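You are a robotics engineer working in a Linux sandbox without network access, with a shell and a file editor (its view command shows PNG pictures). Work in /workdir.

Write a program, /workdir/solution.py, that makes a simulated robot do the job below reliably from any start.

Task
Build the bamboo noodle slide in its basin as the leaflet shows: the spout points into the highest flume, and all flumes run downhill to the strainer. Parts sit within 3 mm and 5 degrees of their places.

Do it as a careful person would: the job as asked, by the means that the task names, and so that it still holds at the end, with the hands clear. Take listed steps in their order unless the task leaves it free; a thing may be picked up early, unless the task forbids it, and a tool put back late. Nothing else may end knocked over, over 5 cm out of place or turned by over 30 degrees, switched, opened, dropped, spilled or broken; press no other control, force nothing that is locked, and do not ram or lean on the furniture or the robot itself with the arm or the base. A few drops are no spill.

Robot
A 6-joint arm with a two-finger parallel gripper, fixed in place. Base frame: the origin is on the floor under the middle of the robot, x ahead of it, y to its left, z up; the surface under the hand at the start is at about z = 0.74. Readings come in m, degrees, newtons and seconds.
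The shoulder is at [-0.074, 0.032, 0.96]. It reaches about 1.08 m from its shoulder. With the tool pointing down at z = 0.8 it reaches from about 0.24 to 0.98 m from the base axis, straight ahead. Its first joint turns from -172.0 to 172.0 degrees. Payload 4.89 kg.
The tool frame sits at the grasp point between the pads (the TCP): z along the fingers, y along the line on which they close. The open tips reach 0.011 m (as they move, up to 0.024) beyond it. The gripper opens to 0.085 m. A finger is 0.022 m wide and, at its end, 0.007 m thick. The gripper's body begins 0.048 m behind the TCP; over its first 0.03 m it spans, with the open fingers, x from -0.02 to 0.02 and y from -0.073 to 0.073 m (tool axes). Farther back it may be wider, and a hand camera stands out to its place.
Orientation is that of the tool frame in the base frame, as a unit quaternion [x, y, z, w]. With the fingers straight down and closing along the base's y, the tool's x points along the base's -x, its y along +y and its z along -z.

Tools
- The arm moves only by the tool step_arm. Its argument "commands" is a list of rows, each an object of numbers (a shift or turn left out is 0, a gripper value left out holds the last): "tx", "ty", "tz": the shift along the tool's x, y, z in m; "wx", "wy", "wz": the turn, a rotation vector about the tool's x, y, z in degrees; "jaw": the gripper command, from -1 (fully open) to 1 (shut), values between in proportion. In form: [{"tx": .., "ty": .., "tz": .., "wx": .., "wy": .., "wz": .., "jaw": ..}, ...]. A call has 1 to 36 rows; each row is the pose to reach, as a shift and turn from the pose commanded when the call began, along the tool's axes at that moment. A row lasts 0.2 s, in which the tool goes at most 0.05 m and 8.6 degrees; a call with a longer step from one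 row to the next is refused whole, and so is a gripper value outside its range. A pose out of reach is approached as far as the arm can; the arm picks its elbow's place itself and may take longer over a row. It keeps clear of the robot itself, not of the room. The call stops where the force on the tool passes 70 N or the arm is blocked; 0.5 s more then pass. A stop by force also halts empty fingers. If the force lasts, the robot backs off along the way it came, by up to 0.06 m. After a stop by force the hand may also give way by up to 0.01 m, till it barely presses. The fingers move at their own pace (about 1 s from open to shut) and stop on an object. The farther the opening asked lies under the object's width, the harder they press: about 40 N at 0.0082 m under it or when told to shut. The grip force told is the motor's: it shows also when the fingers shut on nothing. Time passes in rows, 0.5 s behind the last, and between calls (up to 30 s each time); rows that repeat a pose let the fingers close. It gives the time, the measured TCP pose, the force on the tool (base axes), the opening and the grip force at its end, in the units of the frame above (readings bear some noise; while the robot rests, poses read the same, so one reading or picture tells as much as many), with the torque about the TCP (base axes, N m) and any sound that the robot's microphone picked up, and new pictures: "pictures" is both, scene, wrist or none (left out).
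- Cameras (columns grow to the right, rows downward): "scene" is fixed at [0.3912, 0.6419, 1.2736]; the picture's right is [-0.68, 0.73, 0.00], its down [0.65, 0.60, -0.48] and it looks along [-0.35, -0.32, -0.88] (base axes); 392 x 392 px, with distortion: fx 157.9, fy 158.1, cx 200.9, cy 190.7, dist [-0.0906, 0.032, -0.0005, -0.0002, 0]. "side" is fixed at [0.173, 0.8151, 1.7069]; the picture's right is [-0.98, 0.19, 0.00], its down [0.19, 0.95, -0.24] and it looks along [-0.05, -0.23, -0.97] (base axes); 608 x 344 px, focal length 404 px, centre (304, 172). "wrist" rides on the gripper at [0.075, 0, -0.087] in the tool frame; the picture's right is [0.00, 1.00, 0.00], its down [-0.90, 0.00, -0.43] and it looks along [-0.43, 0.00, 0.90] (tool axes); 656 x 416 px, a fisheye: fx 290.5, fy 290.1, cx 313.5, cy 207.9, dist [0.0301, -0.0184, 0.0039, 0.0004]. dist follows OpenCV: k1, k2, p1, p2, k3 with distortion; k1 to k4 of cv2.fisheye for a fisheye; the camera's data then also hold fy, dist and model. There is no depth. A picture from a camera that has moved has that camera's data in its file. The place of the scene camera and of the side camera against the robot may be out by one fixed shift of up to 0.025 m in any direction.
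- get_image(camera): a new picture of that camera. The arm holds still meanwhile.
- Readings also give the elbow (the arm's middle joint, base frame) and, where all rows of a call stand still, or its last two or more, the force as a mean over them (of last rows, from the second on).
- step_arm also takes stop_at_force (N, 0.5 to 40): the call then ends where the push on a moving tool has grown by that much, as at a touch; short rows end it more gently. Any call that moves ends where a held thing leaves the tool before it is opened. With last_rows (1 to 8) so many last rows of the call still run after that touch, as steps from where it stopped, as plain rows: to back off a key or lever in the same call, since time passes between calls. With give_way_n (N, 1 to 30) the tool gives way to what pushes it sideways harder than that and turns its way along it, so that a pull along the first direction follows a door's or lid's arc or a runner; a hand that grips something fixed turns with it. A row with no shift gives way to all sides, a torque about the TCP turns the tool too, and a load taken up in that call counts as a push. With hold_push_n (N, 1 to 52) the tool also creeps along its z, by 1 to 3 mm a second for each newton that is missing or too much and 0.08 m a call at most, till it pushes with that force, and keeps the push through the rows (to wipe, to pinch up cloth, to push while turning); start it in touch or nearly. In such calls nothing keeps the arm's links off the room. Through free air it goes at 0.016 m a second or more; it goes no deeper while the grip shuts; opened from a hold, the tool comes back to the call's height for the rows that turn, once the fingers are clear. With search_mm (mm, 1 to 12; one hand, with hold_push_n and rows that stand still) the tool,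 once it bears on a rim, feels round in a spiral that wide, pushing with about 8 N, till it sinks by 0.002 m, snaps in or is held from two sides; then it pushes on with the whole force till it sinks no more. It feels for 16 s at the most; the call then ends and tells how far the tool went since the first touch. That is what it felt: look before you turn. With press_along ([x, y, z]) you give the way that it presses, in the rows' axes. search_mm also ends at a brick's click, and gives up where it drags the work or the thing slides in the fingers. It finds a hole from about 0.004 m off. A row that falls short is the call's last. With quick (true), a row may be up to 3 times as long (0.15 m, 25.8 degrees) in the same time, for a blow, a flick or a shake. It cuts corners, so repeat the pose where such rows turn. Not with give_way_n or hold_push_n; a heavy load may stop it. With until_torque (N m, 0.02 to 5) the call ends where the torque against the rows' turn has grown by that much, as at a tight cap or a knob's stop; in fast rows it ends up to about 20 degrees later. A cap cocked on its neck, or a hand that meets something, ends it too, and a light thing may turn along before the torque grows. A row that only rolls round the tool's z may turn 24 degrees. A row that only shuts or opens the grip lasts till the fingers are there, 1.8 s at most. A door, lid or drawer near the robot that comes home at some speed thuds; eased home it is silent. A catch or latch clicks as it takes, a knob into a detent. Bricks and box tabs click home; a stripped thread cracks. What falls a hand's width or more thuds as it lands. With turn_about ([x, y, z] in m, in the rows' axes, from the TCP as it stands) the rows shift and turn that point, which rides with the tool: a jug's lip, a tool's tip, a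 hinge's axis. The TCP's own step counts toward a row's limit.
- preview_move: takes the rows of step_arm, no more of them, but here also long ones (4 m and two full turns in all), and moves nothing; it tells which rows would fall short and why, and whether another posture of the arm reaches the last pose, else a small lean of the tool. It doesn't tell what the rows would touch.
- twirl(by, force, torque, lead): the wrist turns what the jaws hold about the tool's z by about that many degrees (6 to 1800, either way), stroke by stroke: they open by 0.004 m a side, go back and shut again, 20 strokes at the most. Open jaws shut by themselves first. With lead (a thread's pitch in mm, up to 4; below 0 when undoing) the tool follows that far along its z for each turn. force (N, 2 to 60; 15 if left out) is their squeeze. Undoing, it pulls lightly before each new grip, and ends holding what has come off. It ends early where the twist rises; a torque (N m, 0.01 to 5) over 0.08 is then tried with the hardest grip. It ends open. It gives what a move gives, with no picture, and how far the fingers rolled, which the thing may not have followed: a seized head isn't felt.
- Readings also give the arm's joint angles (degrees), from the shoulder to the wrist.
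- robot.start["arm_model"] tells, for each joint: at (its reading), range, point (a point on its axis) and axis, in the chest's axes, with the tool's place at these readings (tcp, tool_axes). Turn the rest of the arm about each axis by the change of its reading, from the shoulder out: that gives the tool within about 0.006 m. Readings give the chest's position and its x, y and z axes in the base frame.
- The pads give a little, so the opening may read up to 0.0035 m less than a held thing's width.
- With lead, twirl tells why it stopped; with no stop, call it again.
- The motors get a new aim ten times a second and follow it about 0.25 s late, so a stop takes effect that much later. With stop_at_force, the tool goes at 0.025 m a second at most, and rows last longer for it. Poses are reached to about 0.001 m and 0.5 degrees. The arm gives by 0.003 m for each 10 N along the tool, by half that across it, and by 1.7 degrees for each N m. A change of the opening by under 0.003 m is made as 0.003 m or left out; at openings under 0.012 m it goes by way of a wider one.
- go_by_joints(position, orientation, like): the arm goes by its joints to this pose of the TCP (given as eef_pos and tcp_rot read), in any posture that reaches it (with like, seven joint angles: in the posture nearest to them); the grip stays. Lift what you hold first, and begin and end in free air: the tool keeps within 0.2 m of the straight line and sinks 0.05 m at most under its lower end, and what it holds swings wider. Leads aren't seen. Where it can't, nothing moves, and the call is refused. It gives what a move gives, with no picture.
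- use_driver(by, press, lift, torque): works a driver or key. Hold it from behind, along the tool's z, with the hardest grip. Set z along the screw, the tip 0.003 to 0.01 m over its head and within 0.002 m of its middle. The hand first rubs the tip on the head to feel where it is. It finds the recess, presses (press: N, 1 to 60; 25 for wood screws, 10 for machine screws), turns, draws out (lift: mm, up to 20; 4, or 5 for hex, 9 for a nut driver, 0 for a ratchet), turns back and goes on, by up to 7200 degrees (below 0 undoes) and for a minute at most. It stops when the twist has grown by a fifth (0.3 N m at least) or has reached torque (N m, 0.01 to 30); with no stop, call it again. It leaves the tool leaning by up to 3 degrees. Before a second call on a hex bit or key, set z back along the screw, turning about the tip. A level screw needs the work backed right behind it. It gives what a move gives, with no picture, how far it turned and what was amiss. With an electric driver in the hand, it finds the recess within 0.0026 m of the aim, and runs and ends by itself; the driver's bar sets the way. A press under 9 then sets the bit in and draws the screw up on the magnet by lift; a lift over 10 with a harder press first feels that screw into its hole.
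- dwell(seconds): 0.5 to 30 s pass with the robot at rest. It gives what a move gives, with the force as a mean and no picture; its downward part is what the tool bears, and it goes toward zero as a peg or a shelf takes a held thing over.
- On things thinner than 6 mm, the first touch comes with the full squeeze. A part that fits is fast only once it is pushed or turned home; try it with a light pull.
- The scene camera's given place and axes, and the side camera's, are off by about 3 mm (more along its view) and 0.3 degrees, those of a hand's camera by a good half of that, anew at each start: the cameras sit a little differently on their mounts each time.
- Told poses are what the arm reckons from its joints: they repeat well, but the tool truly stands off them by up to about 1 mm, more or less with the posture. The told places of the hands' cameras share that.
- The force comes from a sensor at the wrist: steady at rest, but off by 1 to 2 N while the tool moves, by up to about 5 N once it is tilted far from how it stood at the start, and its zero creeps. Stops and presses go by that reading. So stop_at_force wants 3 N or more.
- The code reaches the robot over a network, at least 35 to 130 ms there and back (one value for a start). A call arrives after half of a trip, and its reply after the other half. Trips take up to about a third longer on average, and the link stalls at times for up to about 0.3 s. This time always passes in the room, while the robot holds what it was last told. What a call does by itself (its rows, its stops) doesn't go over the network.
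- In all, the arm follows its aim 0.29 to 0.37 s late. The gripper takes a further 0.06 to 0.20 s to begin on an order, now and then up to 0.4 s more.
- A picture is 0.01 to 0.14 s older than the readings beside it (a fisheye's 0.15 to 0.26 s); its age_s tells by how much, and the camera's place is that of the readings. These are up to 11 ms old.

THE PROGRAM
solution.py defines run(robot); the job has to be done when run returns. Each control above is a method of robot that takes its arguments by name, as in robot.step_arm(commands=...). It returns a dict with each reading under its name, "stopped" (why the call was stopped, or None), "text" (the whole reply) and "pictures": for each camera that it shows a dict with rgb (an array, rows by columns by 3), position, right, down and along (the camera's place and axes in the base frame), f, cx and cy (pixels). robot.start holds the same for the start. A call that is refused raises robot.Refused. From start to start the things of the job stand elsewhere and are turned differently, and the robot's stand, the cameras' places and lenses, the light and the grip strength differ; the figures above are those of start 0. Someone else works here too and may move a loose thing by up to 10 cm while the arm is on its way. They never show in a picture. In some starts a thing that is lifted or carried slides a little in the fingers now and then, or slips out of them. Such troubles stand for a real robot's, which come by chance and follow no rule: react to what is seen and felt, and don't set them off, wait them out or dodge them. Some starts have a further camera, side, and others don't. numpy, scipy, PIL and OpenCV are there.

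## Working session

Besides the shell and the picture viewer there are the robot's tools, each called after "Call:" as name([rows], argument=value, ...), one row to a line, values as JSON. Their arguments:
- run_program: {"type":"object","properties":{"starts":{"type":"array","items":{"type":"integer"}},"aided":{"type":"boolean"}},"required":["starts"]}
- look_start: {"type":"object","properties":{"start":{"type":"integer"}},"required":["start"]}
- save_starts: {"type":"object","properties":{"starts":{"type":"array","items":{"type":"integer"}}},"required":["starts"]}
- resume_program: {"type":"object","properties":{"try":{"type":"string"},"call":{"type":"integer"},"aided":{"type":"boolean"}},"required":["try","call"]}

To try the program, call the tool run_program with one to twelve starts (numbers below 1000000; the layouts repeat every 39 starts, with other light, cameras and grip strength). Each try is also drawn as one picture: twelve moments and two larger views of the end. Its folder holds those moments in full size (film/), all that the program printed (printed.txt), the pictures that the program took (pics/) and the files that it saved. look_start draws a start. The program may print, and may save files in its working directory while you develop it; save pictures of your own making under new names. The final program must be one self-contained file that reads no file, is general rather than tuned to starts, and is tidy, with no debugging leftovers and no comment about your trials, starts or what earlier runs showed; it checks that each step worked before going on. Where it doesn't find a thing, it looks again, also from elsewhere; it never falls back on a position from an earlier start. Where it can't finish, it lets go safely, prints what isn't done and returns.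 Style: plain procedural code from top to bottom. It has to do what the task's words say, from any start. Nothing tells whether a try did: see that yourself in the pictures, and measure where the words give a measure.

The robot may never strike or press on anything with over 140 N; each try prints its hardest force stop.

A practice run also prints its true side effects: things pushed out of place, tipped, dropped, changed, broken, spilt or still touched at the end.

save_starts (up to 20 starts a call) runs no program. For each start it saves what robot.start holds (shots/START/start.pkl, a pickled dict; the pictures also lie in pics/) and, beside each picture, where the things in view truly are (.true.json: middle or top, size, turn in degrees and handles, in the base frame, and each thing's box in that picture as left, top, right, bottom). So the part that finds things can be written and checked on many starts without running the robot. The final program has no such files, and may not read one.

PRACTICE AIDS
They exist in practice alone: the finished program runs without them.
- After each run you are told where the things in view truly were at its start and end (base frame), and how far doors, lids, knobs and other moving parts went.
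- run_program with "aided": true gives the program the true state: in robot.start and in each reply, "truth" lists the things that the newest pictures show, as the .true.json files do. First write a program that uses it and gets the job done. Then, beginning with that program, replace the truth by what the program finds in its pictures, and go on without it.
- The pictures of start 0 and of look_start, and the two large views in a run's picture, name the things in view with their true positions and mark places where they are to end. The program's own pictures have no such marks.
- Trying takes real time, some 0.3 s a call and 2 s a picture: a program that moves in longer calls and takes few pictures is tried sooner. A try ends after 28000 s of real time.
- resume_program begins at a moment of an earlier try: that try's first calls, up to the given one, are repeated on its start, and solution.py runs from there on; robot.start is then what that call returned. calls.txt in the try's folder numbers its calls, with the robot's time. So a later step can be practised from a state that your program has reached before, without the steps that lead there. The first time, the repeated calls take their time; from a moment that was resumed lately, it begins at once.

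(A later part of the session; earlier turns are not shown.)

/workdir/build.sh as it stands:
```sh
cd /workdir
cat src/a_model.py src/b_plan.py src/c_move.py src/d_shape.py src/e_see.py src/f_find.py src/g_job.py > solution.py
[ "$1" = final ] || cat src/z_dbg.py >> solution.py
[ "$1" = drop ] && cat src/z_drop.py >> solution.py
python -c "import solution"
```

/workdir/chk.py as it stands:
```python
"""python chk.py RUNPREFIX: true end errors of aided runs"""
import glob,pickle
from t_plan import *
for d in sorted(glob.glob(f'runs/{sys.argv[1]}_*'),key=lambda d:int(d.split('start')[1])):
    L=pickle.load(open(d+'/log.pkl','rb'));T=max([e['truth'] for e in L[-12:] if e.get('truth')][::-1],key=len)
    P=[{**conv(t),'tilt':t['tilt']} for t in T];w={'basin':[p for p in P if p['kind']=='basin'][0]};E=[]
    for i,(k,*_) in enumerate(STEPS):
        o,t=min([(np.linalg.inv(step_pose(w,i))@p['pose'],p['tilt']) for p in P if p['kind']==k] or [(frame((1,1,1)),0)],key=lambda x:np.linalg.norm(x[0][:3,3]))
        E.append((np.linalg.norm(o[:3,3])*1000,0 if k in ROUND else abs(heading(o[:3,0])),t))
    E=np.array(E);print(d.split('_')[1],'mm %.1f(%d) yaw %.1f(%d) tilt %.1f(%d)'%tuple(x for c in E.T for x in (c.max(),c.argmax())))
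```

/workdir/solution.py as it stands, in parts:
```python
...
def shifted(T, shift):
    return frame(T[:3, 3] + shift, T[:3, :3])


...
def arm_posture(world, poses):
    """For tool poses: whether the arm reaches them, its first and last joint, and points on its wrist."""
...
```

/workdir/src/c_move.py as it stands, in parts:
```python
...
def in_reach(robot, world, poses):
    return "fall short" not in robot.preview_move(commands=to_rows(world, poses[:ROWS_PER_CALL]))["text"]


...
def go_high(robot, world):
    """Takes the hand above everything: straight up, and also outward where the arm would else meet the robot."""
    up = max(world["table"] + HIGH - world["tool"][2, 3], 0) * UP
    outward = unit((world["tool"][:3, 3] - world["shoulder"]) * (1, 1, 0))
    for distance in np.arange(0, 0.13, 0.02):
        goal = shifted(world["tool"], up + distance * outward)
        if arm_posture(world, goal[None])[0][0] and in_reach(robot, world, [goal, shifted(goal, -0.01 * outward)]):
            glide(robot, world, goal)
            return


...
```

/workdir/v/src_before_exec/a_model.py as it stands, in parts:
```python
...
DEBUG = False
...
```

Call:
run_program(starts=[2016,3050,3102,3186,3021,3138,2005,3037], aided=true)

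```text
start 2016: the program ran to its end; ended at 571 s after 310 calls; force stops 0; side effects: none; picture: runs/037_start2016/film.png
truly, at the start (base frame, m): somen slide basin middle [0.182, 0.652, 0.75], turned -91.0 degrees; short bamboo post middle [0.245, 0.411, 0.759], turned -126.0 degrees; short bamboo post middle [0.003, 0.417, 0.759], turned -38.0 degrees; bamboo flume middle [0.002, 0.626, 0.765], turned 73.0 degrees; medium bamboo post middle [0.153, 0.378, 0.78], turned 152.0 degrees; medium bamboo post middle [0.288, 0.472, 0.78], turned 20.0 degrees; bamboo flume middle [0.153, 0.851, 0.765], turned -6.0 degrees; tall bamboo post middle [0.172, 0.484, 0.801], turned -86.0 degrees; tall bamboo post middle [0.053, 0.386, 0.801], turned -100.0 degrees; bamboo flume middle [0.221, 0.937, 0.765], turned -5.0 degrees; bamboo riser middle [0.333, 0.406, 0.829], turned -77.0 degrees; spout cup middle [0.006, 0.788, 0.763], turned -154.0 degrees; noodle strainer middle [0.003, 0.877, 0.757], turned -92.0 degrees
truly, at the end (base frame, m): somen slide basin middle [0.182, 0.652, 0.75], turned -91.0 degrees; short bamboo post middle [0.112, 0.575, 0.767], turned -156.0 degrees; short bamboo post middle [0.113, 0.655, 0.767], turned -39.0 degrees; bamboo flume middle [0.113, 0.615, 0.801], turned 90.0 degrees; medium bamboo post middle [0.234, 0.564, 0.788], turned 151.0 degrees; medium bamboo post middle [0.154, 0.565, 0.788], turned 37.0 degrees; bamboo flume middle [0.195, 0.565, 0.843], turned 180.0 degrees; tall bamboo post middle [0.243, 0.605, 0.809], turned -101.0 degrees; tall bamboo post middle [0.244, 0.686, 0.809], turned -102.0 degrees; bamboo flume middle [0.243, 0.646, 0.885], turned -91.0 degrees; bamboo riser middle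 [0.245, 0.747, 0.837], turned -54.0 degrees; spout cup middle [0.245, 0.731, 0.939], turned -91.0 degrees; noodle strainer middle [0.12, 0.713, 0.765], turned -105.0 degrees; slide leaflet middle [0.426, 0.663, 0.873], turned -90.0 degrees

start 3050: the program ran to its end; ended at 596 s after 311 calls; force stops 0; side effects: none; picture: runs/037_start3050/film.png
truly, at the start (base frame, m): somen slide basin middle [0.337, 0.579, 0.75], turned -90.0 degrees; short bamboo post middle [0.125, 0.413, 0.759], turned -141.0 degrees; short bamboo post middle [0.121, 0.353, 0.759], turned -172.0 degrees; bamboo flume middle [0.162, 0.62, 0.765], turned 110.0 degrees; medium bamboo post middle [0.372, 0.337, 0.78], turned 21.0 degrees; medium bamboo post middle [0.259, 0.381, 0.78], turned 23.0 degrees; bamboo flume middle [0.304, 0.763, 0.765], turned -176.0 degrees; tall bamboo post middle [0.312, 0.392, 0.801], turned -92.0 degrees; tall bamboo post middle [0.421, 0.353, 0.801], turned -98.0 degrees; bamboo flume middle [0.291, 0.854, 0.765], turned 4.0 degrees; bamboo riser middle [0.394, 0.414, 0.829], turned -91.0 degrees; spout cup middle [0.169, 0.771, 0.763], turned 134.0 degrees; noodle strainer middle [0.152, 0.866, 0.757], turned 148.0 degrees; slide leaflet middle [0.563, 0.617, 0.873], turned -90.0 degrees
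truly, at the end (base frame, m): somen slide basin middle [0.337, 0.579, 0.75], turned -90.0 degrees; short bamboo post middle [0.268, 0.502, 0.767], turned -172.0 degrees; short bamboo post middle [0.269, 0.582, 0.767], turned -173.0 degrees; bamboo flume middle [0.349, 0.491, 0.843], turned 179.0 degrees; medium bamboo post middle [0.39, 0.491, 0.788], turned 37.0 degrees; medium bamboo post middle [0.31, 0.492, 0.788], turned 37.0 degrees; bamboo flume middle [0.269, 0.542, 0.801], turned 89.0 degrees; tall bamboo post middle [0.398, 0.533, 0.809], turned -141.0 degrees; tall bamboo post middle [0.399, 0.613, 0.809], turned -83.0 degrees; bamboo flume middle [0.399, 0.573, 0.885], turned -90.0 degrees; bamboo riser middle [0.4, 0.674, 0.837], turned -80.0 degrees; spout cup middle [0.4, 0.659, 0.939], turned -91.0 degrees; noodle strainer middle [0.275, 0.639, 0.765], turned 133.0 degrees; slide leaflet middle [0.563, 0.617, 0.873], turned -90.0 degrees

start 3102: the program ran to its end; ended at 571 s after 303 calls; force stops 0; side effects: none; picture: runs/037_start3102/film.png
truly, at the start (base frame, m): somen slide basin middle [0.238, 0.532, 0.75], turned -86.0 degrees; short bamboo post middle [0.11, 0.346, 0.759], turned 90.0 degrees; short bamboo post middle [0.087, 0.4, 0.759], turned -155.0 degrees; bamboo flume middle [0.067, 0.548, 0.765], turned -98.0 degrees; medium bamboo post middle [0.049, 0.312, 0.78], turned -170.0 degrees; medium bamboo post middle [0.018, 0.367, 0.78], turned 65.0 degrees; bamboo flume middle [0.183, 0.726, 0.765], turned 17.0 degrees; tall bamboo post middle [0.263, 0.331, 0.801], turned -92.0 degrees; tall bamboo post middle [0.173, 0.333, 0.801], turned -105.0 degrees; bamboo flume middle [0.256, 0.823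, 0.765], turned -6.0 degrees; bamboo riser middle [0.342, 0.289, 0.829], turned -92.0 degrees; spout cup middle [0.04, 0.691, 0.763], turned -89.0 degrees; noodle strainer middle [0.107, 0.847, 0.757], turned -153.0 degrees; slide leaflet middle [0.482, 0.569, 0.873], turned -91.0 degrees
truly, at the end (base frame, m): somen slide basin middle [0.238, 0.532, 0.75], turned -86.0 degrees; short bamboo post middle [0.169, 0.529, 0.767], turned -25.0 degrees; short bamboo post middle [0.175, 0.449, 0.767], turned -166.0 degrees; bamboo flume middle [0.172, 0.49, 0.801], turned 94.0 degrees; medium bamboo post middle [0.218, 0.442, 0.788], turned -151.0 degrees; medium bamboo post middle [0.298, 0.448, 0.788], turned 39.0 degrees; bamboo flume middle [0.258, 0.445, 0.843], turned -176.0 degrees; tall bamboo post middle [0.297, 0.57, 0.809], turned -75.0 degrees; tall bamboo post middle [0.302, 0.49, 0.809], turned -114.0 degrees; bamboo flume middle [0.3, 0.53, 0.885], turned -86.0 degrees; bamboo riser middle [0.293, 0.631, 0.837], turned -63.0 degrees; spout cup middle [0.294, 0.616, 0.939], turned -87.0 degrees; noodle strainer middle [0.171, 0.586, 0.765], turned -164.0 degrees; slide leaflet middle [0.482, 0.569, 0.873], turned -91.0 degrees

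start 3186: the program ran to its end; ended at 579 s after 308 calls; force stops 0; side effects: none; picture: runs/037_start3186/film.png
truly, at the start (base frame, m): somen slide basin middle [0.182, 0.652, 0.75], turned -91.0 degrees; short bamboo post middle [0.245, 0.411, 0.759], turned -126.0 degrees; short bamboo post middle [0.003, 0.417, 0.759], turned -38.0 degrees; bamboo flume middle [0.002, 0.626, 0.765], turned 73.0 degrees; medium bamboo post middle [0.153, 0.378, 0.78], turned 152.0 degrees; medium bamboo post middle [0.288, 0.472, 0.78], turned 20.0 degrees; bamboo flume middle [0.153, 0.851, 0.765], turned -6.0 degrees; tall bamboo post middle [0.172, 0.484, 0.801], turned -86.0 degrees; tall bamboo post middle [0.053, 0.386, 0.801], turned -100.0 degrees; bamboo flume middle [0.221, 0.937, 0.765], turned -5.0 degrees; bamboo riser middle [0.333, 0.406, 0.829], turned -77.0 degrees; spout cup middle [0.006, 0.788, 0.763], turned -154.0 degrees; noodle strainer middle [0.003, 0.877, 0.757], turned -92.0 degrees
truly, at the end (base frame, m): somen slide basin middle [0.182, 0.652, 0.75], turned -91.0 degrees; short bamboo post middle [0.113, 0.575, 0.767], turned -97.0 degrees; short bamboo post middle [0.113, 0.655, 0.767], turned -55.0 degrees; bamboo flume middle [0.113, 0.615, 0.801], turned 89.0 degrees; medium bamboo post middle [0.235, 0.564, 0.788], turned 153.0 degrees; medium bamboo post middle [0.155, 0.565, 0.788], turned 34.0 degrees; bamboo flume middle [0.194, 0.564, 0.843], turned 179.0 degrees; tall bamboo post middle [0.243, 0.606, 0.809], turned -99.0 degrees; tall bamboo post middle [0.244, 0.686, 0.809], turned -114.0 degrees; bamboo flume middle [0.243, 0.646, 0.885], turned -91.0 degrees; bamboo riser middle [0.244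, 0.747, 0.837], turned -80.0 degrees; spout cup middle [0.244, 0.732, 0.939], turned -92.0 degrees; noodle strainer middle [0.12, 0.713, 0.765], turned -106.0 degrees; slide leaflet middle [0.426, 0.663, 0.873], turned -90.0 degrees

start 3021: the program ran to its end; ended at 566 s after 303 calls; force stops 0; side effects: none; picture: runs/037_start3021/film.png
truly, at the start (base frame, m): somen slide basin middle [0.298, 0.538, 0.75], turned -84.0 degrees; short bamboo post middle [0.143, 0.459, 0.759], turned -106.0 degrees; short bamboo post middle [0.126, 0.304, 0.759], turned -15.0 degrees; bamboo flume middle [0.085, 0.526, 0.765], turned -90.0 degrees; medium bamboo post middle [0.25, 0.363, 0.78], turned 62.0 degrees; medium bamboo post middle [0.168, 0.36, 0.78], turned 14.0 degrees; bamboo flume middle [0.235, 0.74, 0.765], turned -14.0 degrees; tall bamboo post middle [0.306, 0.366, 0.801], turned -102.0 degrees; tall bamboo post middle [0.257, 0.289, 0.801], turned -116.0 degrees; bamboo flume middle [0.336, 0.822, 0.765], turned 2.0 degrees; bamboo riser middle [0.321, 0.319, 0.829], turned -71.0 degrees; spout cup middle [0.102, 0.656, 0.763], turned 46.0 degrees; noodle strainer middle [0.122, 0.832, 0.757], turned -65.0 degrees; slide leaflet middle [0.529, 0.555, 0.873], turned -90.0 degrees
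truly, at the end (base frame, m): somen slide basin middle [0.298, 0.538, 0.75], turned -84.0 degrees; short bamboo post middle [0.238, 0.454, 0.767], turned -115.0 degrees; short bamboo post middle [0.23, 0.534, 0.767], turned -11.0 degrees; bamboo flume middle [0.321, 0.452, 0.843], turned -174.0 degrees; medium bamboo post middle [0.361, 0.456, 0.788], turned 53.0 degrees; medium bamboo post middle [0.281, 0.448, 0.788], turned 5.0 degrees; bamboo flume middle [0.235, 0.494, 0.801], turned 96.0 degrees; tall bamboo post middle [0.364, 0.498, 0.809], turned -111.0 degrees; tall bamboo post middle [0.356, 0.578, 0.809], turned -99.0 degrees; bamboo flume middle [0.36, 0.539, 0.885], turned -85.0 degrees; bamboo riser middle [0.35, 0.639, 0.837], turned -46.0 degrees; spout cup middle [0.352, 0.625, 0.939], turned -84.0 degrees; noodle strainer middle [0.231, 0.591, 0.765], turned -104.0 degrees; slide leaflet middle [0.529, 0.555, 0.873], turned -90.0 degrees

start 3138: the program ran to its end; ended at 574 s after 307 calls; force stops 0; side effects: none; picture: runs/037_start3138/film.png
truly, at the start (base frame, m): somen slide basin middle [0.298, 0.538, 0.75], turned -84.0 degrees; short bamboo post middle [0.143, 0.459, 0.759], turned -106.0 degrees; short bamboo post middle [0.126, 0.304, 0.759], turned -15.0 degrees; bamboo flume middle [0.085, 0.526, 0.765], turned -90.0 degrees; medium bamboo post middle [0.25, 0.363, 0.78], turned 62.0 degrees; medium bamboo post middle [0.168, 0.36, 0.78], turned 14.0 degrees; bamboo flume middle [0.235, 0.74, 0.765], turned -14.0 degrees; tall bamboo post middle [0.306, 0.366, 0.801], turned -102.0 degrees; tall bamboo post middle [0.257, 0.289, 0.801], turned -116.0 degrees; bamboo flume middle [0.336,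 0.822, 0.765], turned 2.0 degrees; bamboo riser middle [0.321, 0.319, 0.829], turned -71.0 degrees; spout cup middle [0.102, 0.656, 0.763], turned 46.0 degrees; noodle strainer middle [0.122, 0.832, 0.757], turned -65.0 degrees; slide leaflet middle [0.529, 0.555, 0.873], turned -90.0 degrees
truly, at the end (base frame, m): somen slide basin middle [0.298, 0.539, 0.75], turned -85.0 degrees; short bamboo post middle [0.237, 0.455, 0.767], turned -110.0 degrees; short bamboo post middle [0.23, 0.534, 0.767], turned -10.0 degrees; bamboo flume middle [0.319, 0.453, 0.843], turned -175.0 degrees; medium bamboo post middle [0.36, 0.457, 0.788], turned 54.0 degrees; medium bamboo post middle [0.28, 0.449, 0.788], turned 38.0 degrees; bamboo flume middle [0.233, 0.495, 0.801], turned 96.0 degrees; tall bamboo post middle [0.363, 0.498, 0.809], turned -113.0 degrees; tall bamboo post middle [0.356, 0.578, 0.809], turned -98.0 degrees; bamboo flume middle [0.36, 0.538, 0.885], turned -85.0 degrees; bamboo riser middle [0.35, 0.639, 0.837], turned -51.0 degrees; spout cup middle [0.351, 0.624, 0.939], turned -84.0 degrees; noodle strainer middle [0.23, 0.593, 0.765], turned -105.0 degrees; slide leaflet middle [0.529, 0.555, 0.873], turned -90.0 degrees

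start 2005: the program ran to its end; ended at 658 s after 346 calls; force stops 0; side effects: none; picture: runs/037_start2005/film.png
truly, at the start (base frame, m): somen slide basin middle [0.188, 0.657, 0.75], turned -100.0 degrees; short bamboo post middle [0.147, 0.469, 0.759], turned 175.0 degrees; short bamboo post middle [0.028, 0.534, 0.759], turned 6.0 degrees; bamboo flume middle [0.012, 0.665, 0.765], turned -89.0 degrees; medium bamboo post middle [0.286, 0.465, 0.78], turned 58.0 degrees; medium bamboo post middle [0.018, 0.415, 0.78], turned -88.0 degrees; bamboo flume middle [0.201, 0.848, 0.765], turned 3.0 degrees; tall bamboo post middle [0.205, 0.461, 0.801], turned -108.0 degrees; tall bamboo post middle [0.157, 0.412, 0.801], turned -82.0 degrees; bamboo flume middle [0.203, 0.92, 0.765], turned 2.0 degrees; bamboo riser middle [0.218, 0.383, 0.829], turned -104.0 degrees; spout cup middle [-0.02, 0.81, 0.763], turned 16.0 degrees; noodle strainer middle [0.008, 0.912, 0.757], turned -176.0 degrees; slide leaflet middle [0.436, 0.629, 0.873], turned -90.0 degrees
truly, at the end (base frame, m): somen slide basin middle [0.188, 0.657, 0.75], turned -100.0 degrees; short bamboo post middle [0.121, 0.671, 0.767], turned 119.0 degrees; short bamboo post middle [0.107, 0.593, 0.767], turned -4.0 degrees; bamboo flume middle [0.185, 0.568, 0.843], turned 170.0 degrees; medium bamboo post middle [0.147, 0.575, 0.788], turned 93.0 degrees; medium bamboo post middle [0.225, 0.561, 0.788], turned -112.0 degrees; bamboo flume middle [0.114, 0.632, 0.801], turned 80.0 degrees; tall bamboo post middle [0.241, 0.601, 0.809], turned -106.0 degrees; tall bamboo post middle [0.255, 0.68, 0.809], turned -81.0 degrees; bamboo flume middle [0.247, 0.64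, 0.885], turned -100.0 degrees; bamboo riser middle [0.266, 0.74, 0.837], turned -92.0 degrees; spout cup middle [0.263, 0.726, 0.939], turned -101.0 degrees; noodle strainer middle [0.138, 0.727, 0.765], turned 174.0 degrees; slide leaflet middle [0.436, 0.629, 0.873], turned -90.0 degrees
[201] Setback: the flume could not be set in its place.

start 3037: the program ran to its end; ended at 589 s after 304 calls; force stops 0; side effects: none; picture: runs/037_start3037/film.png
truly, at the start (base frame, m): somen slide basin middle [0.274, 0.618, 0.75], turned -89.0 degrees; short bamboo post middle [0.083, 0.473, 0.759], turned -10.0 degrees; short bamboo post middle [0.125, 0.373, 0.759], turned 8.0 degrees; bamboo flume middle [0.111, 0.589, 0.765], turned -102.0 degrees; medium bamboo post middle [0.366, 0.402, 0.78], turned -86.0 degrees; medium bamboo post middle [0.201, 0.376, 0.78], turned -90.0 degrees; bamboo flume middle [0.295, 0.79, 0.765], turned 0.0 degrees; tall bamboo post middle [0.298, 0.443, 0.801], turned -92.0 degrees; tall bamboo post middle [0.208, 0.447, 0.801], turned -93.0 degrees; bamboo flume middle [0.224, 0.856, 0.765], turned -6.0 degrees; bamboo riser middle [0.385, 0.344, 0.829], turned -81.0 degrees; spout cup middle [0.093, 0.753, 0.763], turned -96.0 degrees; noodle strainer middle [0.092, 0.85, 0.757], turned 136.0 degrees
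truly, at the end (base frame, m): somen slide basin middle [0.274, 0.618, 0.75], turned -89.0 degrees; short bamboo post middle [0.206, 0.539, 0.767], turned -24.0 degrees; short bamboo post middle [0.205, 0.619, 0.767], turned 39.0 degrees; bamboo flume middle [0.206, 0.58, 0.801], turned 90.0 degrees; medium bamboo post middle [0.329, 0.531, 0.788], turned -68.0 degrees; medium bamboo post middle [0.249, 0.53, 0.788], turned -8.0 degrees; bamboo flume middle [0.288, 0.531, 0.843], turned 180.0 degrees; tall bamboo post middle [0.335, 0.653, 0.809], turned -79.0 degrees; tall bamboo post middle [0.336, 0.573, 0.809], turned -107.0 degrees; bamboo flume middle [0.336, 0.613, 0.885], turned -90.0 degrees; bamboo riser middle [0.334, 0.713, 0.837], turned -54.0 degrees; spout cup middle [0.335, 0.699, 0.939], turned -90.0 degrees; noodle strainer middle [0.211, 0.677, 0.765], turned 122.0 degrees; slide leaflet middle [0.499, 0.634, 0.873], turned -91.0 degrees
```

```bash
cd /workdir && python chk.py 037; head -8 runs/037_start2016/dbg.txt | cut -c1-200; awk '/^STEP/{n=NR} /could not be set/{print n, NR; exit}' runs/037_start2005/dbg.txt | while read a b; do sed -n "${a},$((b+2))p" runs/037_start2005/dbg.txt | cut -c1-210; done
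```

```text
start2005 mm 1.5(6) yaw 1.0(11) tilt 0.0(0)
start2016 mm 1.4(9) yaw 1.0(3) tilt 0.0(0)
start3021 mm 1.2(0) yaw 1.0(9) tilt 0.0(0)
start3037 mm 1.7(6) yaw 1.0(6) tilt 0.0(0)
start3050 mm 2.0(6) yaw 1.0(6) tilt 0.0(0)
start3102 mm 1.2(0) yaw 1.0(11) tilt 0.0(0)
start3138 mm 2.1(11) yaw 1.0(3) tilt 0.0(0)
start3186 mm 2.0(10) yaw 1.0(11) tilt 0.0(0)
  0 0.0  [-0.2624, 0.3787, 1.0003] F [0.0, 0.0, 0.0] w 0.0851  
  1 2.0 glide<locate_basin [-0.2757, 0.3938, 1.0701] F [0.6, 0.1, 0.0] w 0.0851  
  2 6.5 travel<look_from<locate_basin [0.2396, 0.4089, 1.0687] F [-0.1, 0.3, 0.0] w 0.0851  
  3 7.4 look<look_from<locate_basin [0.2395, 0.4089, 1.0688] F [-0.1, 0.1, 0.3] w 0.0851  
  4 10.2 travel<look_from<locate_leaflet [0.1821, 0.6512, 1.071] F [0.2, -0.3, 0.1] w 0.0851  
  5 11.1 look<look_from<locate_leaflet [0.1822, 0.6511, 1.0711] F [-0.1, -0.6, 0.0] w 0.0851  
  6 15.9 travel<look_from<locate_leaflet [0.1822, 0.6515, 1.0704] F [0.0, -0.5, 0.3] w 0.0851  
  7 20.1 travel<look_from<locate_leaflet [0.1821, 0.6507, 1.0704] F [0.4, 0.0, 0.4] w 0.0851  
STEP 9 flume merit 19.7 lean 8 8
189 431.8 travel<take<transfer [0.2021, 0.9203, 0.8444] F [0.5, -0.5, 0.8] w 0.0585  
190 432.8 look<take<transfer [0.2022, 0.9202, 0.8443] F [0.4, -0.5, 0.9] w 0.0585  
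      refit flume True 15854 0.97 0.94 d [-0.4, -1.0, 0.0, 0.0, -0.0, 0.0] err [-0.9, -0.3, 0.0] 0.4 tilt 0/0.0
191 434.0 glide<take<transfer [0.2023, 0.9189, 0.8446] F [0.6, -0.2, 0.5] w 0.0585  
192 438.6 feel_down<take<transfer [0.2019, 0.919, 0.7894] F [0.3, -0.4, 0.8] w 0.0585  
193 439.5 look<take<transfer [0.2019, 0.919, 0.7896] F [0.3, -0.3, 0.8] w 0.0585  
      refit flume True 27639 0.96 0.85 d [-0.1, 0.0, 0.0, 0.0, 0.0, 0.1] err [-1.1, -0.3, 0.0] 0.4 tilt 0/0.0
194 441.1 set_opening<take<transfer [0.202, 0.9191, 0.7898] F [0.6, -0.5, 1.3] w 0.0414  
195 442.4 glide<rise<take [0.2019, 0.919, 0.8075] F [0.3, -0.4, -0.3] w 0.0414  
196 447.5 travel<carry<transfer [0.202, 0.7384, 0.9213] F [0.5, 0.0, 0.1] w 0.0411  
197 450.2 travel<carry<transfer [0.2458, 0.6407, 0.9456] F [0.0, -0.1, -0.5] w 0.0411  
198 451.2 look<measure<carry [0.2458, 0.6407, 0.9456] F [0.1, -0.1, -0.5] w 0.0411  
      refit flume True 24824 0.96 0.87 d [0.6, -3.3, -1.2, -3.5, 0.1, 1.0] err [-2.9, 1.5, 1.8] -0.5 tilt 4/3.5
      slide 25285 1.00 0.72 [-0.3, -0.1, -0.1] err [-1.5, 0.4, 0.0] -0.6 tilt 0/0.0 
      slide 25286 1.00 0.72 [-0.0, 0.0, -0.0] err [-1.5, 0.4, 0.0] -0.6 tilt 0/0.0 
199 452.7 travel<carry<transfer [0.2463, 0.64, 0.9447] F [-0.1, 0.0, -0.1] w 0.0411  
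200 453.6 look<measure<carry [0.2463, 0.6401, 0.9449] F [-0.4, 0.0, 0.1] w 0.0411  
      refit flume True 23894 0.96 0.82 d [-0.1, -0.9, 1.0, -1.6, 0.1, 0.2] err [-2.1, 1.6, 1.0] 0.6 tilt 0/1.5
      slide 27819 1.00 0.54 [0.0, 0.0, 0.2] err [-1.5, 0.3, 0.0] -0.4 tilt 0/0.0 
      slide 27305 1.00 0.51 [1.0, 1.9, -1.0] err [0.2, -1.0, 0.0] -1.4 tilt 0/0.0 
PRINT Setback: the flume could not be set in its place.
201 459.5 travel<carry<put_back [0.2034, 0.8856, 0.8621] F [0.5, -0.2, -0.2] w 0.0411  
202 461.6 travel<carry<put_back [0.2018, 0.9179, 0.8247] F [0.7, 0.2, 0.4] w 0.0411  
```

```bash
cd /workdir && python - <<'E'
p='src/c_move.py';s=open(p).read()
s=s.replace('''        if arm_posture(world, goal[None])[0][0] and in_reach(robot, world, [goal, shifted(goal, -0.01 * outward)]):
''','''        with_margin = shifted(goal, -0.01 * outward)
        if arm_posture(world, goal[None])[0].all() and in_reach(robot, world, [goal, with_margin]):
''')
open(p,'w').write(s)
E
sh build.sh final && awk 'length>120' solution.py | wc -l && grep -c "truth\|pickle\|open(\|DEBUG" solution.py; cp solution.py sol_038.py.txt; sed -n 618,670p solution.py
```

```text
0
0


def in_reach(robot, world, poses):
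    return "fall short" not in robot.preview_move(commands=to_rows(world, poses[:ROWS_PER_CALL]))["text"]


def glide(robot, world, goal):
    """A straight, eased move."""
    poses = between(to_state(world, world["tool"]), to_state(world, goal), 0.015, 5, ease=True)
    if not send(robot, world, [*poses, goal]):
        raise Setback("the arm was stopped")


def feel_down(robot, world, depth, force, way=UP):
    """Lowers the hand slowly.  True where it came to bear on something."""
    steps = np.linspace(0, depth, int(depth / 0.003) + 2)[1:]
    return not send(robot, world, [shifted(world["tool"], -z * way) for z in steps], stop_at_force=force)


def rise(robot, world, height):
    glide(robot, world, shifted(world["tool"], height * UP))


def go_high(robot, world):
    """Takes the hand above everything: straight up, and also outward where the arm would else meet the robot."""
    up = max(world["table"] + HIGH - world["tool"][2, 3], 0) * UP
    outward = unit((world["tool"][:3, 3] - world["shoulder"]) * (1, 1, 0))
    for distance in np.arange(0, 0.13, 0.02):
        goal = shifted(world["tool"], up + distance * outward)
        with_margin = shifted(goal, -0.01 * outward)
        if arm_posture(world, goal[None])[0].all() and in_reach(robot, world, [goal, with_margin]):
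            glide(robot, world, goal)
            return


def travel(robot, world, goal, opening=None):
    """Goes to a tool pose by a way that keeps the hand and its load clear.  False where there is none."""
    held = world["held"]
    load = balls(held["kind"], world["in hand"]) if held else None
    trip = (world, world["tool"], goal, max(world["opening"], opening or 0), obstacles(world, held), load)
    found = itertools.chain(low_routes(*trip) if held else [], routes(*trip))
    for route in itertools.islice(found, 50):
        poses = [T for a, b in zip(route, route[1:]) for T in between(a, b, 0.022 if held else 0.031, 5, ease=True)]
        poses.append(goal)
        if in_reach(robot, world, poses):
            if not send(robot, world, poses, opening):
                raise Setback("the arm was stopped")
            return True
    return False


def set_opening(robot, world, opening):
    send(robot, world, [world["tool"]], opening)
```

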